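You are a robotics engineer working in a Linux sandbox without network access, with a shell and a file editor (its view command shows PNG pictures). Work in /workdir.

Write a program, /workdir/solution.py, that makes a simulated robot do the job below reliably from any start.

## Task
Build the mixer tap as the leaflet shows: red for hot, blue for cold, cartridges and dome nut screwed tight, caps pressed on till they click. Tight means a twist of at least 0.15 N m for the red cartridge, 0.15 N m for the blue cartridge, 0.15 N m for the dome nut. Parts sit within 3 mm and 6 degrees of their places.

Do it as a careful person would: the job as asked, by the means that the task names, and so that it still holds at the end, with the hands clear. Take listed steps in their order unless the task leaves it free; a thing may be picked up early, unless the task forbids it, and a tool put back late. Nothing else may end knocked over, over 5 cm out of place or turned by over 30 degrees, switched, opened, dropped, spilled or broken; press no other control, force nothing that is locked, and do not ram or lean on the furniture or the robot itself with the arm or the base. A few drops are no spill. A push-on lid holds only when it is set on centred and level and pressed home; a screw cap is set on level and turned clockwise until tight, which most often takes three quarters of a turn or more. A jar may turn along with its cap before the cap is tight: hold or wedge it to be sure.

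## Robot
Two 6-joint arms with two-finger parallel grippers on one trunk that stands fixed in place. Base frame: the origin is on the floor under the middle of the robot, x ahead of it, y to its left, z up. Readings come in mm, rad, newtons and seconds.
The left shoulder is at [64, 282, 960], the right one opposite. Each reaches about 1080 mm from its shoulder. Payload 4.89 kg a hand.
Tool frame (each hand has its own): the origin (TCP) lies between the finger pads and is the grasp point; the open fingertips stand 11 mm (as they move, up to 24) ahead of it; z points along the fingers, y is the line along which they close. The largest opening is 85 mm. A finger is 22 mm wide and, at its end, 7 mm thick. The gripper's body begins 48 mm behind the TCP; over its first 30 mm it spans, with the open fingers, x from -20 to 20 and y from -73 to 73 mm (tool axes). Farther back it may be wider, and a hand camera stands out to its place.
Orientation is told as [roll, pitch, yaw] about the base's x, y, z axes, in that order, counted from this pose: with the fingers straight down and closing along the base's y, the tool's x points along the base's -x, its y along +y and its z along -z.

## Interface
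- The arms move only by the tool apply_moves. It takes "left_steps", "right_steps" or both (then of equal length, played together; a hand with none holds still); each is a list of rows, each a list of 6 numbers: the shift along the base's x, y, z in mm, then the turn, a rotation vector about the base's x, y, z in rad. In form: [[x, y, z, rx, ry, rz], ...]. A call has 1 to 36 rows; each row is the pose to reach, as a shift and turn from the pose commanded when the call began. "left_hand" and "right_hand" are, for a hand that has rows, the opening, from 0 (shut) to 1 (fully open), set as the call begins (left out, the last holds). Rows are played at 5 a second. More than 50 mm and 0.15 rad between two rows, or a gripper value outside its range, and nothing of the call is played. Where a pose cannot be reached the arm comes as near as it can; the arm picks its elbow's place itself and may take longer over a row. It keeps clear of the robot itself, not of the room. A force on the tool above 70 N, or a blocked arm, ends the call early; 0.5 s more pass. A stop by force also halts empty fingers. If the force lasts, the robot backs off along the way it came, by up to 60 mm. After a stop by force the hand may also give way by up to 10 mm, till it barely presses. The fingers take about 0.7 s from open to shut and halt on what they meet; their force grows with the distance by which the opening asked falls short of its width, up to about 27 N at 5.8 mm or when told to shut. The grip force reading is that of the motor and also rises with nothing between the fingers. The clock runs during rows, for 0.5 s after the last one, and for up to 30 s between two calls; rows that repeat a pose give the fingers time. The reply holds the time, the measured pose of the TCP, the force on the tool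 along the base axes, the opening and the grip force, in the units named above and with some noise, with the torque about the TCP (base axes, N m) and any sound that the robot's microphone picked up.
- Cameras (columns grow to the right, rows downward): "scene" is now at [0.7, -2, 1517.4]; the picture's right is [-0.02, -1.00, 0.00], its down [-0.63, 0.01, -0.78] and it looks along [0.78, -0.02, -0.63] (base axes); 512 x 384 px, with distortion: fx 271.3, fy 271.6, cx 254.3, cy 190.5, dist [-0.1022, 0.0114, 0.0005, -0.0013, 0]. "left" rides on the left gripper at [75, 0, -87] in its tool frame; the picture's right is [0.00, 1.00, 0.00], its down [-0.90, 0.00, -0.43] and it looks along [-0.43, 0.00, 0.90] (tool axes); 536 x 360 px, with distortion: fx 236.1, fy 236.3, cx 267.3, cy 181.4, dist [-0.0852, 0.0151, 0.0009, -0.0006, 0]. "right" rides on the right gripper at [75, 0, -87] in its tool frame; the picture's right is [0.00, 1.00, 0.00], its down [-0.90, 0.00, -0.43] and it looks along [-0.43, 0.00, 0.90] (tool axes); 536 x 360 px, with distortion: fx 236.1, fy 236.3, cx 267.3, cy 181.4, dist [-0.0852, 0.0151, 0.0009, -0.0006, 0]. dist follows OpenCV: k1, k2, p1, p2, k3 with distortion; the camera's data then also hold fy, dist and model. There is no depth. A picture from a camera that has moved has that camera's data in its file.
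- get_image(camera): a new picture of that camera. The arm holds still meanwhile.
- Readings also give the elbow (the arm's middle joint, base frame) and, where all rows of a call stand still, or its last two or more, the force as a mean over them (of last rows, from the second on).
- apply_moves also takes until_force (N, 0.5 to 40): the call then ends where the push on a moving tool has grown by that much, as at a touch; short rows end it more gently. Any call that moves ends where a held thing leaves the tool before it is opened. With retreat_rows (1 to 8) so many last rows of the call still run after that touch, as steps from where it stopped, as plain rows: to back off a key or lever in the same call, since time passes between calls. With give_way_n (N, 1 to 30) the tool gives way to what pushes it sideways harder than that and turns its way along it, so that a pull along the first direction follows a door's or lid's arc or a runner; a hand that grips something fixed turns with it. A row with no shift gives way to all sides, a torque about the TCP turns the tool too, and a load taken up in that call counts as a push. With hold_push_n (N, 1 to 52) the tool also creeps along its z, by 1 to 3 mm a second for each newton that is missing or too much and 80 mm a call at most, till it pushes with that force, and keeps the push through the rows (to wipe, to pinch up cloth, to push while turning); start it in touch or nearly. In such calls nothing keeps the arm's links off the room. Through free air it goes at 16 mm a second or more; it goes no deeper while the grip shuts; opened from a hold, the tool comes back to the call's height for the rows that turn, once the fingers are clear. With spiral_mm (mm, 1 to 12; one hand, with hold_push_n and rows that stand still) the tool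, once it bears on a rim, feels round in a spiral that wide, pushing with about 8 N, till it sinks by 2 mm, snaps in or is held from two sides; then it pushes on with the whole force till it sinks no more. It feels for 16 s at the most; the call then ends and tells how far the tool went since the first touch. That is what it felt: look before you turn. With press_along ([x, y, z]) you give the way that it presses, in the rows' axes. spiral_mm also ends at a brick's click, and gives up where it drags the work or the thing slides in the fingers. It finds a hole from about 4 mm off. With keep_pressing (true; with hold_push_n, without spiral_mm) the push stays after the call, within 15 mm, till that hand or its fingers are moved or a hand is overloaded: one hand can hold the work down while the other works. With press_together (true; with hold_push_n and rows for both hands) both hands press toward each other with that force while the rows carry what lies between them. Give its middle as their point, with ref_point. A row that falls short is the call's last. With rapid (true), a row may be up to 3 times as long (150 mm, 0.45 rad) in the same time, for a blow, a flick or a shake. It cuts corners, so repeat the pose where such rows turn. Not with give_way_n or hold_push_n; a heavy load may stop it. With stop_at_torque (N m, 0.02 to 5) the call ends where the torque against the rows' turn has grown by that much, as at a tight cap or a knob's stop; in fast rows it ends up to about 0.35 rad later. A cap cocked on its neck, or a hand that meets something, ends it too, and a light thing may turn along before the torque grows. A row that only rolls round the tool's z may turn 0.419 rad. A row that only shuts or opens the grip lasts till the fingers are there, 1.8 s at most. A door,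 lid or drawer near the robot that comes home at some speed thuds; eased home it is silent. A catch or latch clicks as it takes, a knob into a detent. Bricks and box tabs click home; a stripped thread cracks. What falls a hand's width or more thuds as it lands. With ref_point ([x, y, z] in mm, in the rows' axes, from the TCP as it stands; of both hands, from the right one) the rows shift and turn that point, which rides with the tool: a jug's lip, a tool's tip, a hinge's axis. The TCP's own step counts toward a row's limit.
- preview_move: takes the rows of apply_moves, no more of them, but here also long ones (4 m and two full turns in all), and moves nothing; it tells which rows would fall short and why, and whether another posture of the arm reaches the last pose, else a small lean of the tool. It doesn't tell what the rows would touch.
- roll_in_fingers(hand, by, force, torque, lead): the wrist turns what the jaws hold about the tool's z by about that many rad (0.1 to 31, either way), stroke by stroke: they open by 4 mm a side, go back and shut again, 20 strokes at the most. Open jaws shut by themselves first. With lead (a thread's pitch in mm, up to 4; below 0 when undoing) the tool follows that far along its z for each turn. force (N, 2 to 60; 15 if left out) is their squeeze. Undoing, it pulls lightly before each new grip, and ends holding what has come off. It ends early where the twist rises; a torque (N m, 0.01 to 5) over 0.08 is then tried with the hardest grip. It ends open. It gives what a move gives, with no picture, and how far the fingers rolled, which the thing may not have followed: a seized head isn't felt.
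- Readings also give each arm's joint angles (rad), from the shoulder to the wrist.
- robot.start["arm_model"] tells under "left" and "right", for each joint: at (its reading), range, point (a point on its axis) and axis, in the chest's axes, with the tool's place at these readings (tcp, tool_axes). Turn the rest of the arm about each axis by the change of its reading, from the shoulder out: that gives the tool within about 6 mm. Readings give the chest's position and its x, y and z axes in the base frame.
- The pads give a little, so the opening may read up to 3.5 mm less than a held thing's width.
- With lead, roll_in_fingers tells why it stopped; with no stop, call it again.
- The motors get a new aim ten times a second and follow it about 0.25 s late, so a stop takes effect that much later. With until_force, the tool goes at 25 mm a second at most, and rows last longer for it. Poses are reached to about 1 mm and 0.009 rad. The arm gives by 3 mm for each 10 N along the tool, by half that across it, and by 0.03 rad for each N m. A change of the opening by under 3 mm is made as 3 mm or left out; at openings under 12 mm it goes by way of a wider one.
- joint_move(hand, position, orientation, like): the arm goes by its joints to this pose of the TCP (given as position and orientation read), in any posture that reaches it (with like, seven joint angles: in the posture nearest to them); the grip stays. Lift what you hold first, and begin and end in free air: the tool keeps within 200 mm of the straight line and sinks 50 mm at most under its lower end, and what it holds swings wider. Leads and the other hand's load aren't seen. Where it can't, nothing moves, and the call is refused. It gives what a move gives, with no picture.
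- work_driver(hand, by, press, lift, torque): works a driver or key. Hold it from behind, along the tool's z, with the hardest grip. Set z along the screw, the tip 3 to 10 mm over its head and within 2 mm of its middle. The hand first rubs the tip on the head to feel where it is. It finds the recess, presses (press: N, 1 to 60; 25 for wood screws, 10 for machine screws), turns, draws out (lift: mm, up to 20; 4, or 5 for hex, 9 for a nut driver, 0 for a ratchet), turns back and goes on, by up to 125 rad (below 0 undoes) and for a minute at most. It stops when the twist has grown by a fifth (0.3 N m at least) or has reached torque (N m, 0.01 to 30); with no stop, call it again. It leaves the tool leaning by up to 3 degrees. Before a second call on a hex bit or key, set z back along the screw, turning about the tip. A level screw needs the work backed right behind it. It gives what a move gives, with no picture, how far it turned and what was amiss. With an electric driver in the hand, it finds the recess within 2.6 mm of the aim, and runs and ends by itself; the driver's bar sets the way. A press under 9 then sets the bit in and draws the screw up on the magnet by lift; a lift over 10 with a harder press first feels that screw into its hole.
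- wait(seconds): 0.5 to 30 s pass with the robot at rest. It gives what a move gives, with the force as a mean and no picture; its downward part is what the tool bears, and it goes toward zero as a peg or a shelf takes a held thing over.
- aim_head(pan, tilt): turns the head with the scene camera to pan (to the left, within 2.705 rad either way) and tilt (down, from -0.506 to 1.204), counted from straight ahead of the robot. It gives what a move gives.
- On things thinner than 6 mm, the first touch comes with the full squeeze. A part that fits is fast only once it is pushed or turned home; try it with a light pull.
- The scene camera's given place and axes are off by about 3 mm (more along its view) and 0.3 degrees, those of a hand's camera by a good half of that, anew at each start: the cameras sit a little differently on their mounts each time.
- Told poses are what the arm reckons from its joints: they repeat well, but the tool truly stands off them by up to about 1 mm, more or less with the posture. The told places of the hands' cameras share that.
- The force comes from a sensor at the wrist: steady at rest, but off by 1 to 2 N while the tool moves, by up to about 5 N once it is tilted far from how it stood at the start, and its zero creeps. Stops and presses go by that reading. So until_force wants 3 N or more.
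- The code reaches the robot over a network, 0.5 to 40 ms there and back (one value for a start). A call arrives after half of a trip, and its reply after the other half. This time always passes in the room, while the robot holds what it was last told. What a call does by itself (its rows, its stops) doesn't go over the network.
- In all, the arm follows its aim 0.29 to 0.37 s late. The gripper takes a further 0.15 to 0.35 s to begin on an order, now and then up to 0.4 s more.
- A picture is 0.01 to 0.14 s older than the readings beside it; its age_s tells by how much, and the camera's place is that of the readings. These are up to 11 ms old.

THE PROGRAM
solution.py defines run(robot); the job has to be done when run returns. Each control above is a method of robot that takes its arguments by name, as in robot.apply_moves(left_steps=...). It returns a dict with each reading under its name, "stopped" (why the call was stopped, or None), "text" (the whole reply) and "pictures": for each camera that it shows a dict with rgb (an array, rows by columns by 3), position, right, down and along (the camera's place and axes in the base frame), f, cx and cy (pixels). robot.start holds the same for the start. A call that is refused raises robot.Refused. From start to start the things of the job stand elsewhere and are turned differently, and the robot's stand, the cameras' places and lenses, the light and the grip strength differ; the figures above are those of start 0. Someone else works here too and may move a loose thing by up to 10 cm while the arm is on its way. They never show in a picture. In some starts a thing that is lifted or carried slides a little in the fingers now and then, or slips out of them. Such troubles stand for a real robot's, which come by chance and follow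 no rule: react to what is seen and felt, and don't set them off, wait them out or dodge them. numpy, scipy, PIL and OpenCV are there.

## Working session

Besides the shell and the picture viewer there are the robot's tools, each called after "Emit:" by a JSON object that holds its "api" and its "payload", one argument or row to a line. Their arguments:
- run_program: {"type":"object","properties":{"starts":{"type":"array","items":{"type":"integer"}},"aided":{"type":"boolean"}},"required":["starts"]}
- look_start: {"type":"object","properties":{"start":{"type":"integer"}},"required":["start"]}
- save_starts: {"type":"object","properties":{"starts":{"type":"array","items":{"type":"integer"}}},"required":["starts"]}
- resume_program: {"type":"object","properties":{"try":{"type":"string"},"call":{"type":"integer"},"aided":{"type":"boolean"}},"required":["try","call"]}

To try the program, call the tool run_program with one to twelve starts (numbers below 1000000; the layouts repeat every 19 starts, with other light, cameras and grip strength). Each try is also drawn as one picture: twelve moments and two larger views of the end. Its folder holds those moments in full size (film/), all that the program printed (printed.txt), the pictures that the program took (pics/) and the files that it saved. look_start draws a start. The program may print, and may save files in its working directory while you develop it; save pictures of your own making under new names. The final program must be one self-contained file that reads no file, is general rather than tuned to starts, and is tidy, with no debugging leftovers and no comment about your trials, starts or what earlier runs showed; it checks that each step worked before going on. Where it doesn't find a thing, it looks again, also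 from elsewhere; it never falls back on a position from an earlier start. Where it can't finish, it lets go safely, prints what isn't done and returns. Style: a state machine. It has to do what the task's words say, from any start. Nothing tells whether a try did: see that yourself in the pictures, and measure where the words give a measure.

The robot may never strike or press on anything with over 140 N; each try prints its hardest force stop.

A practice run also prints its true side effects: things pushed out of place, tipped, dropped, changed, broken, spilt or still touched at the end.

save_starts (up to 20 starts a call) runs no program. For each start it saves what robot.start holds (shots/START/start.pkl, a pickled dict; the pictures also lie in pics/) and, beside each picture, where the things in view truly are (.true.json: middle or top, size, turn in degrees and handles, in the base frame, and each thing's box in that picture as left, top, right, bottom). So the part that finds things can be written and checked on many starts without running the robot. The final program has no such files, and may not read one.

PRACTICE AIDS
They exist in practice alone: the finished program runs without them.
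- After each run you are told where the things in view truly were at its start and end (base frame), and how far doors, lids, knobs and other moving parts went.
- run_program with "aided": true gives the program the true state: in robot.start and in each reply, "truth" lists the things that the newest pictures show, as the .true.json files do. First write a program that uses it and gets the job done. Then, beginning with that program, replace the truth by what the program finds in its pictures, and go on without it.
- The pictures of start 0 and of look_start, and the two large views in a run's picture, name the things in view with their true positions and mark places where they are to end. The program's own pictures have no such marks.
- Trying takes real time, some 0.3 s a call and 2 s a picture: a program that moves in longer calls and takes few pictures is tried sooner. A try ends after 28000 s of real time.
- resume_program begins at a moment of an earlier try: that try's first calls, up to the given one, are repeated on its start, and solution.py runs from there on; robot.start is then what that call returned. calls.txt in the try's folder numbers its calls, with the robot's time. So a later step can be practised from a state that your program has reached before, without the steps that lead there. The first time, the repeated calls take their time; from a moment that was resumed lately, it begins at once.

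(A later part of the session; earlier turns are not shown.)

```bash
cd /workdir && sed -n 1,400p src/f_job.py
```

```text
# ---------------------------------------------------------------- the job


MOST_SETBACKS = 12
MOST_TRIES = 2
MOST_STROKES = 60
HEIGHT_TOLERANCE = 2.5
HEADING_TOLERANCE = math.radians(2.5)
SNUG_TWIST, TIGHT_TWIST = 0.13, 0.26
CAP_PUSH = 20.0
SWINGS = (0.0, 0.4, -0.4, 0.8, -0.8, 1.3, -1.3)


class State(Enum):
    LOCATE = auto()
    CALIBRATE = auto()
    SURVEY = auto()
    CHOOSE = auto()
    SEARCH = auto()
    SIGHT = auto()
    APPROACH = auto()
    GRIP = auto()
    CARRY = auto()
    LOWER = auto()
    SEAT = auto()
    CLICK = auto()
    START_THREAD = auto()
    SCREW = auto()
    RELEASE = auto()
    CHECK = auto()
    RETAKE = auto()
    ALIGN = auto()
    ADVANCE = auto()
    DROPPED = auto()
    HUNT = auto()
    INSPECT = auto()
    FETCH = auto()
    STAND_UP = auto()
    RECOVER = auto()
    GIVE_UP = auto()
    END = auto()


class Job:
    """The state machine. Each state is the method of its name, which gives the next state."""

    def __init__(self, robot):
        self.robot = robot
        self.arms = [Arm(robot, "left"), Arm(robot, "right")]
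        self.body = None
        self.trays = []
        self.loose = []         # the parts that lie about
        self.stands = []        # columns for what the parts rested on at first
        self.done = 0           # steps of the leaflet
        self.begin_step()

    def begin_step(self):
        self.setbacks = 0
        self.blocks = []        # columns for what the fingers have met
        self.tried = []         # where the hand has gone for the part
        self.hunted = []        # the spots at which it has been looked for as a fallen part
        self.leads = []         # where it may lie
        self.mistaken = []      # where it only seemed to lie
        self.fallen = None      # how it lies
        self.grasp = None
        self.hold = None        # where the held part's foot lies in the tool's axes
        self.turned = 0.0       # the held part's yaw from the tool's
        self.last_seen = None
        self.placed = False     # whether the part may be on the tap
        self.fastened = False   # whether it has clicked or come tight
        self.level = 0.0        # its foot's height on the tap
        self.yaw = 0.0          # its yaw there

    def run(self):
        state = State.LOCATE
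        while state is not State.END:
            try:
                state = getattr(self, state.name.lower())()
            except (Trouble, self.robot.Refused) as trouble:
                remedy = State.DROPPED if isinstance(trouble, Slipped) and self.hold is not None else State.RECOVER
                state = State.END if state is State.GIVE_UP else self.setback(trouble, remedy)

    def setback(self, reason, remedy):
        print(f"Step {self.done + 1}, {self.kind.name}: {reason}")
        self.setbacks += 1
        return remedy if self.setbacks <= MOST_SETBACKS else State.GIVE_UP

    # -- what is where

    @property
    def step(self):
        return LEAFLET[self.done]

    @property
    def kind(self):
        return self.step.kind

    @property
    def target(self):
        """Where the hand takes the present part's foot."""
        return self.body.point(self.step.place, self.step.seat + self.kind.short)

    @property
    def foot(self):
        """Where the held part's foot is."""
        return self.arm.position + self.arm.axes @ self.hold

    def tap_columns(self, steps):
        parts = [Part(step.kind, self.body.point(step.place, step.seat), self.body.front) for step in LEAFLET[:steps]]
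        return self.body.columns() + [column for part in parts for column in part.columns()]

    def room(self, without=None):
        loose = [column for part in self.loose if part is not without for column in part.columns()]
        columns = self.tap_columns(self.done + self.placed) + self.stands + self.blocks + loose
        back = np.mean([slab.at[0] for slab in self.trays or [self.body.plate]]) + LEAFLET_FOOT
        return Room(columns, self.body.plate, self.trays, back)

    def around_target(self):
        return self.room().only(lambda column: apart(column, self.target) > 5)

    def beside_target(self):
        """What stands to either side of the present place, which leaves out the spout's arm."""
        return self.room().only(lambda column: abs((at_height(column, 0) - self.target) @ heading(self.body.yaw)) > 5)

    @property
    def clear(self):
        """The height above which nothing stands."""
        return max(column[3] for column in self.room().columns) + 12

    def aloft(self, pose):
        hanging = 0.0 if self.hold is None else -(pose.axes @ self.hold)[2]
        return pose.level_with(self.clear + max(hanging, 36.0))

    def riding(self):
        """Points of the fingers and of what they hold, in the tool's axes."""
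        points = [finger_points(self.arm.opening)]
        if self.hold is not None:
            axes = Pose(None, 0.0, self.grasp.pose.tilt).axes
            points += [self.hold + (offset * heading(self.turned) + radius * heading(a) + height * UP) @ axes
                       for offset, radius, top in self.kind.columns for a in np.arange(0, 6.2, 0.4)
                       for height in np.linspace(top - 20 if offset else 0, top, 4)]
        return np.vstack(points)

    def tries(self, point):
        return sum(apart(point, spot) < 10 for spot in self.tried)

    def candidates(self):
        return [part for part in self.loose if part.kind is self.kind and self.tries(part.foot) < MOST_TRIES]

    def spots(self):
        """Where to look for a part: where it was last, at the trays, round the tap and along the worktop."""
        plate = self.body.point(POST, 0, PLATE_MIDDLE)
        row = [plate + (0, across, 0) for across in (0, 150, 300, 450, -150, -300, -450)]
        return [self.last_seen] * (self.last_seen is not None) + [tray.at for tray in self.trays] + row

    def unhunted(self):
        return [spot for spot in self.spots() if self.kind in SHAPES and all(apart(spot, old) > 40 for old in self.hunted)]

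    def placing_pose(self):
        yaws = placing_yaws(self.kind, self.body, self.turned)
        cost, pose = best_pose(self.arm, self.kind.opening, self.target, self.hold, yaws, self.grasp.pose.tilt,
                               self.around_target(), self.step.mouth + 8 - self.target[2])
        if cost == math.inf:
            raise Trouble("the hand can't bring it to its place")
        return pose

    # -- moves

    def use(self, arm):
        for other in self.arms:
            if other is not arm:
                other.park()
        self.arm = arm

    def rise(self):
        above = self.aloft(self.arm.pose)
        if self.arm.position[2] < above.at[2] - 3:
            self.arm.travel(above, stride=20)

    def fly(self, goal, **options):
        """Rises clear of everything and goes to a pose up there."""
        self.rise()
        self.arm.travel(goal, **options)

    def swing(self, axis, hold, last, tilt, lead, **options):
        """Swings the hand about a part's axis to the yaw last. Gives whether it was stopped and how far it turned."""
        arm = self.arm
        first = arm.unwound(arm.pose)
        path = [holding(at_height(axis, max(axis[2] + lead * (yaw - first), self.step.seat)), hold, yaw, tilt)
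                for yaw in np.linspace(first, last, int(abs(last - first) / 0.005) + 2)[1:]]
        stopped = arm.follow(path, **options)
        return stopped, first - arm.unwound(arm.pose)

    def take(self, hold):
        """Notes that the fingers hold the part, so that where it has been looked for no longer counts."""
        self.hold, self.tried, self.hunted, self.mistaken = hold, [], [], []

    def note_blocks(self):
        """Notes that the fingertips have met something."""
        arm = self.arm
        tips = [arm.position + arm.axes @ (0, side * (arm.opening / 2 + 3), tip_length(arm.opening)) for side in (-1, 1)]
        self.blocks += [(x, y, 1, z + 3) for x, y, z in tips]

    def let_go(self):
        self.last_seen, self.yaw = self.foot, self.arm.pose.yaw + self.turned
        self.placed, self.hold = self.grasp.for_tap and apart(self.foot, self.target) < 50, None
        self.arm.set_fingers(self.kind.opening)

    def free_hand(self):
        """Leaves what the hand holds on the tap, or else where it came from."""
        arm = self.arm
        if self.hold is not None:
            if apart(self.foot, self.target) > 8 or self.foot[2] > self.step.mouth:
                back = holding(self.grasp.part.foot, self.hold, self.grasp.pose.yaw, self.grasp.pose.tilt)
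                self.fly(self.aloft(back))
                arm.feel(back.raised(-3), 3.0, 5)
            self.let_go()
        elif self.body is not None and arm.position[2] < self.clear + 30:
            arm.set_fingers(max(arm.opening, self.kind.opening))

    # -- measurements

    def measure_body(self, near):
        """Measures the body with the working hand, from as near to a pose as it can. Tells whether that worked."""
        swings, tried = SWINGS[:3] if self.kind is SPOUT else SWINGS, []
        for pose in dot_lookouts(self.arm, self.aloft(near), self.body, self.riding(), self.room(), swings):
            if all(apart(pose.at, other.at) + 100 * abs(pose.yaw - other.yaw) > 60 for other in tried):
                tried.append(pose)
                self.fly(pose)
                view = self.arm.look()
                pixels = dot_pixels(view, self.body)
                body = None if pixels is None else fit_body(view, pixels, self.body)
                if body is not None:
                    self.body = body
                    return True
                if len(tried) == 5:
                    break
        return False

    def touch(self, pose, opening, force):
        """Comes down with the fingertips towards a pose. Gives how far above it they are stopped."""
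        arm = self.arm
        self.fly(self.aloft(pose), opening=opening)
        if not arm.feel(pose.raised(10), 5.0, 5):
            arm.feel(pose.raised(-9 - 0.3 * force), 1.0, force)
        excess = arm.position[2] - pose.at[2]
        self.rise()
        return excess

    def look_down(self, point, swing=0.0):
        """Looks down on a spot with the hand on that side."""
        self.use(max(self.arms, key=lambda arm: arm.sign * point[1]))
        self.fly(overhead(self.arm, point, 200, swing), opening=0)
        return self.arm.look()

    def look_round(self, point):
        """Looks closely at a point from all sides, with the hand on that side."""
        self.use(max(self.arms, key=lambda arm: arm.sign * point[1]))
        views = []
        for pose in close_lookouts(self.arm, point, self.room()):
            self.fly(pose.level_with(max(pose.at[2], self.clear + 50)), opening=0)
            self.arm.travel(pose, stride=20)
            views.append(self.arm.look())
        return views

    def note_parts(self, view):
        """Brings the list of loose parts up to date with a new picture."""
        finder = Finder(view, self.arm.opening, self.tap_columns(self.done))
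        seen = [part for part in finder.parts(self.body)
                if part.kind.stand or all(apart(part.foot, stand) > stand[2] for stand in self.stands)]
        for old in self.loose:
            twin = next((new for new in seen if apart(new.foot, old.foot) < 15), None)
            if twin is None and (not finder.would_show(old) or finder.find_again(old, 3)):
                seen.append(old)
            elif twin is not None and twin.kind is not old.kind and not finder.would_show(twin):
                seen[seen.index(twin)] = old
        self.loose = seen

    def spout_heading(self):
        hub = self.body.point(POST, next(step.seat for step in LEAFLET if step.kind is SPOUT))
        for swing in SWINGS[:5]:
            self.fly(overhead(self.arm, hub + 50 * heading(self.body.front), self.clear + 70, swing), opening=0)
            yaw, score = Finder(self.arm.look(), 0).best_yaw(SPOUT, hub)
            if score > LOOKS[SPOUT].least:
                return hub, yaw
        raise Trouble("the spout's arm can't be seen")

    # -- states

    def locate(self):
        """Finds the body and the trays with the head's camera."""
        for arm in self.arms:
            arm.park()
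        for pan in (0.0, 0.35, -0.35):
            self.robot.aim_head(pan=pan, tilt=0.7)
            scene = View(self.robot.get_image(camera="scene")["pictures"]["scene"], USUAL_WORKTOP)
            body, self.trays = find_body(scene), find_trays(scene) or self.trays
            if body is not None:
                self.body = body
                break
        if self.body is None:
            return self.setback("the mixer body can't be found", State.GIVE_UP)
        return State.CALIBRATE

    def calibrate(self):
        """Finds how a hand's camera sits, and how high the worktop is for that arm."""
        arm = next((arm for arm in self.arms if not arm.calibrated), None)
        if arm is None:
            return State.CHECK if self.placed else State.SURVEY
        self.use(arm)
        middle = at_height(self.body.dots().mean(0), 165)
        bearing = arm.posture(Pose(middle, 0.0, 0.0))[2]
        shots = []
        for yaw in bearing + np.array([-2.5, -1.25, 0.0, 1.25, 2.5]):
            near = Pose(middle + 40 * heading(yaw), yaw, 0.0)
            pose = next(dot_lookouts(arm, near, self.body, finger_points(0), self.room(), SWINGS[:3]), None)
            if pose is not None:
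                self.fly(pose, opening=0)
                view = arm.look()
                pixels = dot_pixels(view, self.body)
                if pixels is not None:
                    shots.append((view.picture, pixels))
        if len(shots) < 3:
            raise Trouble("the body's dots can't be seen")
        _, body, worktop, misfit = fit_mount(shots, self.body, arm.worktop, 30.0)
        if misfit > 0.6 + 0.1 * self.setbacks:
            raise Trouble("the pictures of the body don't agree")
        self.body = body
        arm.set_worktop(worktop)
        excess = self.touch(touching_pose(arm, body.point(POST, PLATE_TOP, 80), 0, ANY_YAW, self.room()), 0, 4)
        if abs(excess) > 8:
            raise Trouble("the plate is not felt where it was seen")
        arm.set_worktop(worktop + excess)
        arm.mount, self.body, _, _ = fit_mount(shots, body, arm.worktop, 0.01)
        arm.gains = colour_gains([View(picture, arm.worktop, arm.mount) for picture, _ in shots], self.body)
        arm.calibrated = True
        return State.CALIBRATE

    def survey(self):
        self.trays.sort(key=lambda tray: -self.arm.sign * tray.at[1])
        for index, tray in enumerate(self.trays):
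            view = self.look_down(tray.at)
            self.trays[index] = fit_tray(view, tray)
            self.note_parts(view)
        self.stands = self.stands or [column for part in self.loose for column in part.columns(part.kind.stand)]
        return State.CHOOSE

    def choose(self):
        """Picks out a part for this step, rather a clear match in a tray than a doubtful one beside it."""
        grasps = [plan_grasp(self.arms, part, self.body, self.target, self.room(part), self.clear)
                  for part in self.candidates()]
        if not grasps:
            return State.SEARCH
        self.grasp = min(grasps, key=lambda grasp: grasp.cost + 40 * (grasp.part.foot[2] == 0) - 30 * grasp.part.score)
        if self.grasp.arm is None:
            self.blocks, self.last_seen = [], self.grasp.part.foot
            self.tried.append(self.last_seen)
            return self.setback("no hand can take it", State.HUNT)
        self.use(self.grasp.arm)
        return State.SIGHT

    def sight(self):
        """Measures the body with the arm that will bring the part, standing much as it will then."""
        if not self.measure_body(self.grasp.placing):
            raise Trouble("the body's dots can't be seen")
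        return State.APPROACH

    def search(self):
        """Looks for a part that stands upright. If that has led nowhere, it may have fallen over."""
        if self.setbacks > 2 and self.unhunted():
            return State.HUNT
        for swing in (0.0,) if self.unhunted() else (0.0, 1.5, -1.5):
            for spot in self.spots():
                self.note_parts(self.look_down(spot, swing))
                if self.candidates():
                    return State.CHOOSE
        return State.HUNT if self.unhunted() else self.setback("it can't be found", State.GIVE_UP)

    def approach(self):
        """Looks at the part from above and again from just over it."""
        arm, kind, self.last_seen = self.arm, self.kind, self.grasp.part.foot
        self.tried.append(self.last_seen)
        self.fly(self.aloft(self.grasp.pose), opening=kind.opening)
        self.note_parts(arm.look())
        part = next((part for part in self.loose if part.kind is kind and apart(part.foot, self.last_seen) < 15), None)
        if part is None:
            return self.setback("it is not where it was", State.SEARCH)
        grasp = plan_grasp([arm], part, self.body, self.target, self.room(part), self.clear)
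        if grasp.arm is None:
            return self.setback("this hand can't take it", State.CHOOSE)
        self.fly(self.aloft(grasp.pose))
        arm.feel(grasp.pose.raised(kind.height + 12 - kind.grip), 5.0, 6)
        seen = Finder(arm.look(), arm.opening).find_again(part, 8)
        self.loose.remove(part)
        if seen is None:
            return self.setback("it is not there on a closer look", State.SEARCH)
        self.loose.append(seen)
        yaw = grasp.pose.yaw + (wrap(seen.yaw - part.yaw, 2 * math.pi / kind.faces) if kind.faces else 0.0)
```

```bash
cd /workdir && sed -n 400,680p src/f_job.py; cat src/z_dev.py
```

```text
        yaw = grasp.pose.yaw + (wrap(seen.yaw - part.yaw, 2 * math.pi / kind.faces) if kind.faces else 0.0)
        pose = holding(seen.foot, grasp.hold, yaw, grasp.pose.tilt)
        self.grasp = grasp._replace(part=seen, pose=pose)
        arm.travel(pose.level_with(arm.position[2] - 3))
        return State.GRIP

    def grip(self):
        """Goes down round the part, shuts the fingers and lifts it a little."""
        arm, kind, part, pose = self.arm, self.kind, self.grasp.part, self.grasp.pose
        if arm.feel(pose, 4.0, 6) and arm.position[2] > pose.at[2] + 2.5:
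            self.note_blocks()
            self.rise()
            return self.setback("the fingers met something on the way down", State.CHECK if self.placed else State.CHOOSE)
        arm.settle()
        arm.set_fingers(kind.squeeze)
        if kind.faces > 2 and 0 < arm.opening - kind.width - 2 < 4:
            # The fingers stand on two corners.
            turn = -math.copysign(math.pi / kind.faces, arm.posture(pose)[1])
            part.yaw, pose = part.yaw + turn, holding(part.foot, self.grasp.hold, pose.yaw + turn, pose.tilt)
            arm.set_fingers(kind.opening)
            arm.travel(pose)
            arm.set_fingers(kind.squeeze)
        if abs(arm.opening + 1 - kind.width) > 3.5:
            arm.set_fingers(kind.opening)
            self.rise()
            return self.setback("the fingers did not get it", State.CHECK if self.placed else State.CHOOSE)
        self.take((part.foot - arm.position) @ arm.axes * (1, 0, 1))
        self.turned = part.yaw - arm.pose.yaw
        self.loose = [other for other in self.loose if apart(other.foot, part.foot) > 15]
        on_tap, self.placed = self.placed, False
        if not arm.feel(pose.raised(40 if kind is SPOUT else 12), 4.0, 8):
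            return State.CARRY
        if on_tap:
            return State.SEAT
        self.let_go()
        self.tried = [part.foot] * MOST_TRIES
        return self.setback("it can't be lifted", State.SEARCH)

    def carry(self):
        """Takes the part over its place, and sees that the body has stayed where it was."""
        arm = self.arm
        self.rise()
        start, goal = arm.pose, self.aloft(self.placing_pose())
        sweep = np.linspace(arm.unwound(start), arm.unwound(goal)) + self.turned
        if self.kind is SPOUT and np.cos(sweep).max() > 0.5:
            # Its long arm swings round clear of what stands behind the trays.
            front = (start.at + goal.at) / 2 - (60, 0, 0)
            arm.travel(start._replace(at=front), goal._replace(at=front), goal)
        else:
            arm.travel(goal)
        if (self.setbacks or not body_in_place(arm.look(), self.body)) and not self.measure_body(goal):
            raise Trouble("the body's dots can't be seen")
        return State.LOWER

    def lower(self):
        """Brings the part down, slowly over the mouth of its place, until it meets something."""
        arm, pose = self.arm, self.placing_pose()
        near = pose.raised(self.step.mouth - self.target[2] + 10)
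        if apart(arm.aim_at, pose.at) > 0.4 or abs(wrap(arm.pose.yaw - pose.yaw)) > 0.02:
            self.fly(self.aloft(pose))
        arm.snapped = False
        if not (arm.position[2] > near.at[2] + 12 and arm.feel(near, 5.0, 5)) and not arm.feel(pose.raised(-7), 1.5, 5):
            return self.setback("it met nothing at its place", State.CARRY)
        if arm.opening < self.kind.width - 6:
            raise Slipped("it slipped out of the fingers")
        return State.SEAT

    def seat(self):
        """Helps a part in that is held up. One that has slid in the fingers seems to stay a little high."""
        if self.foot[2] > self.target[2] + 1.5:
            self.arm.feel_round()
        if self.foot[2] > self.target[2] + max(min(4 + 2 * self.setbacks, 10), 0.4 * (self.step.mouth - self.target[2])):
            return self.setback("it did not go in", State.CARRY)
        return State.START_THREAD if self.kind.threaded else State.CLICK if self.kind in CAPS else State.RELEASE

    def click(self):
        if not self.arm.snapped:
            self.arm.feel(self.arm.pose.raised(-16), 1.0, CAP_PUSH)
        self.fastened = self.arm.snapped
        return State.RELEASE

    def start_thread(self):
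        """Gives the part its first turn with the grip that brought it."""
        arm, tilt, foot = self.arm, self.grasp.pose.tilt, at_height(self.target, self.foot[2])
        self.hold = (foot - arm.position) @ arm.axes * (1, 0, 1)
        last = stroke_end(arm, self.kind, foot, self.hold, arm.unwound(arm.pose), tilt, self.around_target(), -1)
        _, turn = self.swing(foot, self.hold, last, tilt, THREAD_LEAD, turn=0.1, stop_at_torque=SNUG_TWIST)
        self.level = max(min(foot[2], self.target[2]) - THREAD_LEAD * turn, self.step.seat)
        self.let_go()
        return State.SCREW

    def screw(self):
        """Turns the part stroke by stroke, quickly until it is snug and then slowly until it is tight."""
        kind = self.kind
        strokes = plan_strokes(self.arms, self.arm, kind, self.target, self.around_target())
        if strokes.arm is None:
            raise Trouble("no hand can turn it")
        arm, tilt, hold = strokes.arm, strokes.tilt, nominal_hold(kind, strokes.tilt)
        around = apart(arm.position + arm.axes @ hold, self.target) < 5 and arm.position[2] < self.clear + 20
        if not around or abs(tilt - arm.pose.tilt) > 0.02:
            self.rise()
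            self.use(arm)
            yaw = (strokes.first + strokes.last) / 2
            self.measure_body(holding(self.target, hold, yaw, tilt))
            entry = holding(at_height(self.target, self.level), hold, yaw, tilt)
            self.fly(self.aloft(entry), opening=kind.opening)
            if arm.feel(entry, 4.0, 6):
                raise Trouble("the fingers met something on the way down")
        to_go, stops = (self.level - self.step.seat) / THREAD_LEAD + 4 * math.pi, 0
        for _ in range(MOST_STROKES):
            foot = at_height(self.target, self.level)
            first = min(strokes.first, strokes.last + 3.0) if stops else strokes.first
            first -= (first - self.yaw - math.pi / 2) % (math.pi / 3) if kind.faces else 0.0
            self.swing(foot, hold, first, tilt, 0.0)
            arm.settle()
            arm.set_fingers(0)
            if stops:
                stopped, turn = self.swing(foot, hold, max(strokes.last, first - 1.0), tilt, THREAD_LEAD,
                                           turn=0.03, stop_at_torque=TIGHT_TWIST)
            else:
                stopped, turn = self.swing(foot, hold, strokes.last, tilt, THREAD_LEAD, turn=0.1, stop_at_torque=SNUG_TWIST)
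            loaded = arm.twist_about(foot)
            arm.set_fingers(kind.opening)
            self.level, self.yaw = max(self.level - THREAD_LEAD * turn, self.step.seat), arm.pose.yaw - math.pi / 2
            to_go, stops = to_go - turn, stops + 1 if stopped else 0
            self.fastened = stops > 2 or (stops == 2 and abs(loaded - arm.twist_about(foot)) > 0.19)
            if self.fastened or to_go < 0:
                break
        self.rise()
        return State.CHECK

    def release(self):
        self.let_go()
        self.rise()
        return State.CHECK

    def check(self):
        """Feels for the part's top. A cap that has not clicked is pressed home with the same move."""
        step, kind, (opening, top) = self.step, self.kind, self.kind.gauge
        self.measure_body(self.arm.pose._replace(at=self.target))
        seat = self.body.point(step.place, step.seat)
        pose = touching_pose(self.arm, seat + top * UP, opening, ANY_YAW, self.around_target())
        excess = self.touch(pose, opening, 1.4 * CAP_PUSH if kind in CAPS and not self.fastened else 4)
        self.level = step.mouth if kind is SEAL else step.seat + excess
        if excess < -HEIGHT_TOLERANCE or (kind is SEAL and not Finder(self.arm.look(), opening).sees_seal(seat)):
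            self.placed = self.fastened = False
            return self.setback("it is not on the tap", State.HUNT)
        if kind.threaded and excess < kind.short - 2 and not (self.fastened and excess < HEIGHT_TOLERANCE):
            return self.setback("it is not tight yet", State.SCREW)
        if excess > HEIGHT_TOLERANCE:
            return self.setback(f"it stands {excess:.0f} mm too high", State.RETAKE)
        return State.ALIGN if kind in (SPOUT, NUT) else State.ADVANCE

    def retake(self):
        """Comes over a part that has not gone down on the tap, to set it on anew."""
        part, self.fastened = Part(self.kind, at_height(self.target, self.level), self.yaw), False
        grasp = plan_grasp([self.arm], part, self.body, self.target, self.beside_target(), self.clear)
        if grasp.arm is None:
            raise Trouble("the hand can't take it off again")
        self.grasp = grasp
        self.fly(self.aloft(grasp.pose), opening=self.kind.opening)
        return State.GRIP

    def align(self):
        """Sees that the spout points out over the plate's front, and else leads it there between the fingers."""
        hub, yaw = self.spout_heading()
        error = wrap(yaw - self.body.front)
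        if abs(error) < HEADING_TOLERANCE:
            return State.ADVANCE
        arm, opening, turn = self.arm, 2 * TUBE_RADIUS + 16, -np.clip(error, -0.5, 0.5)
        spot = hub + 55 * (heading(yaw) + TUBE_SLOPE * UP) - TUBE_RADIUS * UP
        pose = touching_pose(arm, spot, opening, (yaw, yaw + math.pi), self.beside_target())
        self.fly(self.aloft(pose), opening=opening)
        if not arm.feel(pose, 4.0, 6):
            arm.feel(holding(hub, (hub - pose.at) @ pose.axes, pose.yaw + turn, pose.tilt), 2.0, 8)
            arm.set_fingers(2 * TUBE_RADIUS)
            arm.set_fingers(opening)
        self.rise()
        return self.setback(f"the spout pointed {math.degrees(error):.0f} degrees off", State.ALIGN)

    def advance(self):
        if self.step is LEAFLET[-1]:
            for arm in self.arms:
                arm.park()
            print("The tap is built.")
            return State.END
        self.done += 1
        self.begin_step()
        return State.CHOOSE

    def dropped(self):
        """A part that has left the fingers may have gone onto the tap or back onto its stand, or lie anywhere near."""
        self.let_go()
        over_stand = self.kind.stand and apart(self.last_seen, self.grasp.part.foot) < 10
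        return State.CHECK if self.placed else State.SEARCH if over_stand else State.HUNT

    def hunt(self):
        """Looks over the next spot from three sides for the part in any attitude: in the open, and on other things."""
        kind, spot = self.kind, next(iter(self.unhunted()), None)
        if spot is None:
            return State.SEARCH
        self.hunted.append(spot)
        self.loose = [part for part in self.loose if not self.tries(part.foot)]
        views, room = [self.look_down(spot, swing) for swing in (-2.0, 0.01, 2.0)], self.room()
        leads = Hunter(kind, views, room, room.columns).matches(spot)[:3] + Hunter(kind, views, room).matches(spot)[:2]
        self.leads = [lead.middle for lead in leads]
        return State.INSPECT

    def inspect(self):
        """Follows up the next lead. A part that stands free in a tray is taken as usual; any other is fetched."""
        self.leads = [lead for lead in self.leads if self.tries(lead) < 2 * MOST_TRIES and all(math.dist(lead, old) > 8 for old in self.mistaken)]
        if not self.leads:
            return State.HUNT
        kind, shape, lead, room = self.kind, SHAPES[self.kind], self.leads.pop(0), self.room()
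        views = self.look_round(lead)
        self.fallen = Hunter(kind, views, room).fit(lead) if views else Fallen(0.0, lead, UP)
        score, middle, axis = self.fallen
        if score < shape.least:
            self.mistaken.append(lead)
            return State.INSPECT
        self.last_seen = foot = at_height(middle, TRAY_FLOOR)
        upright = (abs(axis[2]) if kind in (SEAL, RING) else axis[2]) > 0.94
        free = abs(middle[2] - shape.middle - TRAY_FLOOR) < 3 and room.ground(foot[None], kind.width / 2)[0] == TRAY_FLOOR
        if upright and free and not self.tries(foot):
            self.loose.append(Part(kind, foot, score=score))
            return State.CHOOSE
        return self.setback("it does not stand free in a tray", State.FETCH)

    def fetch(self):
        """Takes a fallen part between the fingers."""
        self.grasp = plan_righting(self.arms, self.kind, self.fallen, self.room())
        self.tried.append(self.last_seen)
        if self.grasp.arm is None:
            self.blocks = []
            return self.setback("no hand can take it as it lies", State.INSPECT)
        arm, pose, kind = self.grasp.arm, self.grasp.pose, self.grasp.part.kind
        self.use(arm)
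        self.fly(self.aloft(pose), opening=kind.opening)
        if (arm.feel(pose.raised(12), 5.0, 5) or arm.feel(pose, 1.5, 4)) and arm.position[2] > pose.at[2] + 3.5:
            self.note_blocks()
        else:
            arm.set_fingers(kind.squeeze)
            if -5 < arm.opening - kind.width < 6:
                self.take(self.grasp.hold)
                return State.STAND_UP
            arm.set_fingers(kind.opening)
        self.hunted = []
        return self.setback("the fingers did not get it as it lies", State.HUNT)

    def stand_up(self):
        """Lifts the fallen part, turns it upright and sets it down in a tray."""
        arm, pose, height = self.arm, self.grasp.placing, self.clear + 36 + self.kind.height
        if arm.feel(arm.pose.raised(20), 4.0, 10):
            self.let_go()
            self.mistaken.append(self.fallen.middle)
            return self.setback("it can't be lifted", State.HUNT)
        start, goal = arm.pose.level_with(height), pose.level_with(height)
        arm.travel(start, stride=20)
        arm.travel(start._replace(tilt=0.0), goal._replace(tilt=0.0), goal)
        if not arm.feel(pose.raised(15), 5.0, 5):
            arm.feel(pose, 1.5, 4)
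        self.leads = [self.foot]
        self.let_go()
        return State.INSPECT

    def recover(self):
        self.free_hand()
        return State.LOCATE

    def give_up(self):
        print("Not done:", ", ".join(step.kind.name for step in LEAFLET[self.done:]))
        self.free_hand()
        for arm in self.arms:
            arm.park()
        return State.END


def run(robot):
    Job(robot).run()

# ================= dev
import json, pickle, time
KINDS = {k.name: k for k in (SEAL, RED_CARTRIDGE, BLUE_CARTRIDGE, COVER, HANDLE, RED_CAP, BLUE_CAP, RING, SPOUT, NUT)}
LOG = []; PICS = {}; CUR = {}; SUM = {'seat': [], 'gauge': [], 'w': [], 'spiral': [], 'other': []}
class Spy:
    def __init__(s, robot):
        s.r = robot; s.start = robot.start; s.Refused = robot.Refused; s.n = CALL0; s.last = {}
    def get_image(s, camera):
        r = s.r.get_image(camera=camera); s.n += 1; s.truth = r.get('truth')
        job = CUR['job']; arm = job.arm
        PICS[len(PICS)] = dict(camera=camera, truth=r.get('truth'), mount=arm.mount.tolist(), gains=arm.gains.tolist(), trays=[[*t.at, t.yaw] for t in job.trays], worktop=arm.worktop, state=CUR.get('state'),
            done=job.done, at=arm.position.tolist(), axes=arm.axes.tolist(), w=arm.opening, hold=None if job.hold is None else list(job.hold), turned=job.turned,
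            body=None if job.body is None else list(job.body), loose=[(p.kind.name, list(p.foot), p.yaw, float(p.score)) for p in job.loose])
        msg = ''
        if r.get('truth'):
            c = [t for t in r['truth'] if t['name'] == job.kind.name]
            if c:
                t = min(c, key=lambda t: apart(t['centre'], arm.position))
                rel = (np.array(t['centre']) - arm.position - arm.worktop * UP) @ arm.axes
                msg = f"{t['name']} {t['centre']} yaw {t.get('yaw')} tilt {t.get('tilt')} rel {rel.round(1)}"
        LOG.append(f"{s.n} pic #{len(PICS) - 1} {msg}")
        return r
    def __getattr__(s, name):
        def call(**kw):
            r = getattr(s.r, name)(**kw); s.n += 1
            h = 'left' if 'left_steps' in kw else 'right'
            rows = kw.get(h + '_steps', [[]])
            opts = {k: (round(float(v), 2) if isinstance(v, float) else v) for k, v in kw.items() if not k.endswith('_steps') and k != 'press_along'}
            extra = [l[:150] for l in r['text'].split('\n') if not l.startswith(('stopped', 'left_', 'right_', 't:', 'chest', 'head', 'left joints', 'right joints'))]
            LOG.append(f"{s.n} t{r['t']} {h[0]} {len(rows)}r {np.round(rows[-1], 1).tolist()} {opts or ''} > {r[h + '_position']} {r[h + '_orientation']} F{r[h + '_ft_force']} T{r[h + '_wrist_torque']} w{r[h + '_grip_width']} {(r['stopped'] or '')[:90]} {extra or ''}")
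            if 'spiral_mm' in kw: SUM['spiral'].append(CUR['job'].done)
            return r
        return call
_print = print
def print(*a):
    _print(*a); LOG.append('# ' + ' '.join(map(str, a)))
def _wrap_state(name):
    f = getattr(Job, name)
    def g(self):
        CUR['state'] = name
        LOG.append(f"== {name} {self.done} {self.kind.name}")
        if name in ('choose', 'search'): pickle.dump(dict(n=self.robot.n, body=tuple(self.body), done=self.done, stands=self.stands, trays=[tuple(t) for t in self.trays], last_seen=self.last_seen, loose=[(p.kind.name, p.foot, p.yaw, p.score) for p in self.loose], arms=[(a.mount, a.worktop, a.gains) for a in self.arms]), open(f'state_{self.robot.n}.pkl', 'wb'))
        if name == 'seat': SUM['seat'].append(round(float(self.foot[2] - self.target[2]), 1)); LOG.append(f"   {(self.foot - self.target).round(1)}")
        r = f(self)
        if name == 'survey': LOG.append(f"   {[(a.mount.round(1).tolist(), round(a.worktop, 2)) for a in self.arms]} {np.round(self.body, 2)}"); SUM['other'].append(len(self.loose))
        if name in ('survey', 'search'): LOG.append('   ' + str([(p.kind.name[:8], p.foot.round().tolist(), round(float(p.score), 2)) for p in self.loose]))
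        if name == 'grip': SUM['w'].append(self.arm.opening)
        if name == 'approach' and r is State.GRIP: LOG.append(f"   {self.arm.side} yaw {self.grasp.pose.yaw:.2f} tilt {math.degrees(self.grasp.pose.tilt):.0f} foot {self.grasp.part.foot.round(1)} {self.grasp.part.score:.2f}")
        return r
    setattr(Job, name, g)
for _s in State:
    if _s is not State.END: _wrap_state(_s.name.lower())
_touch, _head = Job.touch, Job.spout_heading
def touch(self, *a):
    e = _touch(self, *a); SUM['gauge'].append(round(float(e), 1)); LOG.append(f"   gauge {e:.1f}"); return e
def head(self):
    r = _head(self); SUM['other'].append(round(math.degrees(wrap(r[1] - self.body.front)), 1)); return r
Job.touch, Job.spout_heading = touch, head
def run(robot):
    job = CUR['job'] = Job(Spy(robot))
    job.done = FIRST
    try:
        hook(job)
        job.run()
    finally:
        open('log.txt', 'w').write('\n'.join(LOG)); json.dump(PICS, open('pics.json', 'w')); json.dump(SUM, open('sum.json', 'w'))
def hook(job): pass
```

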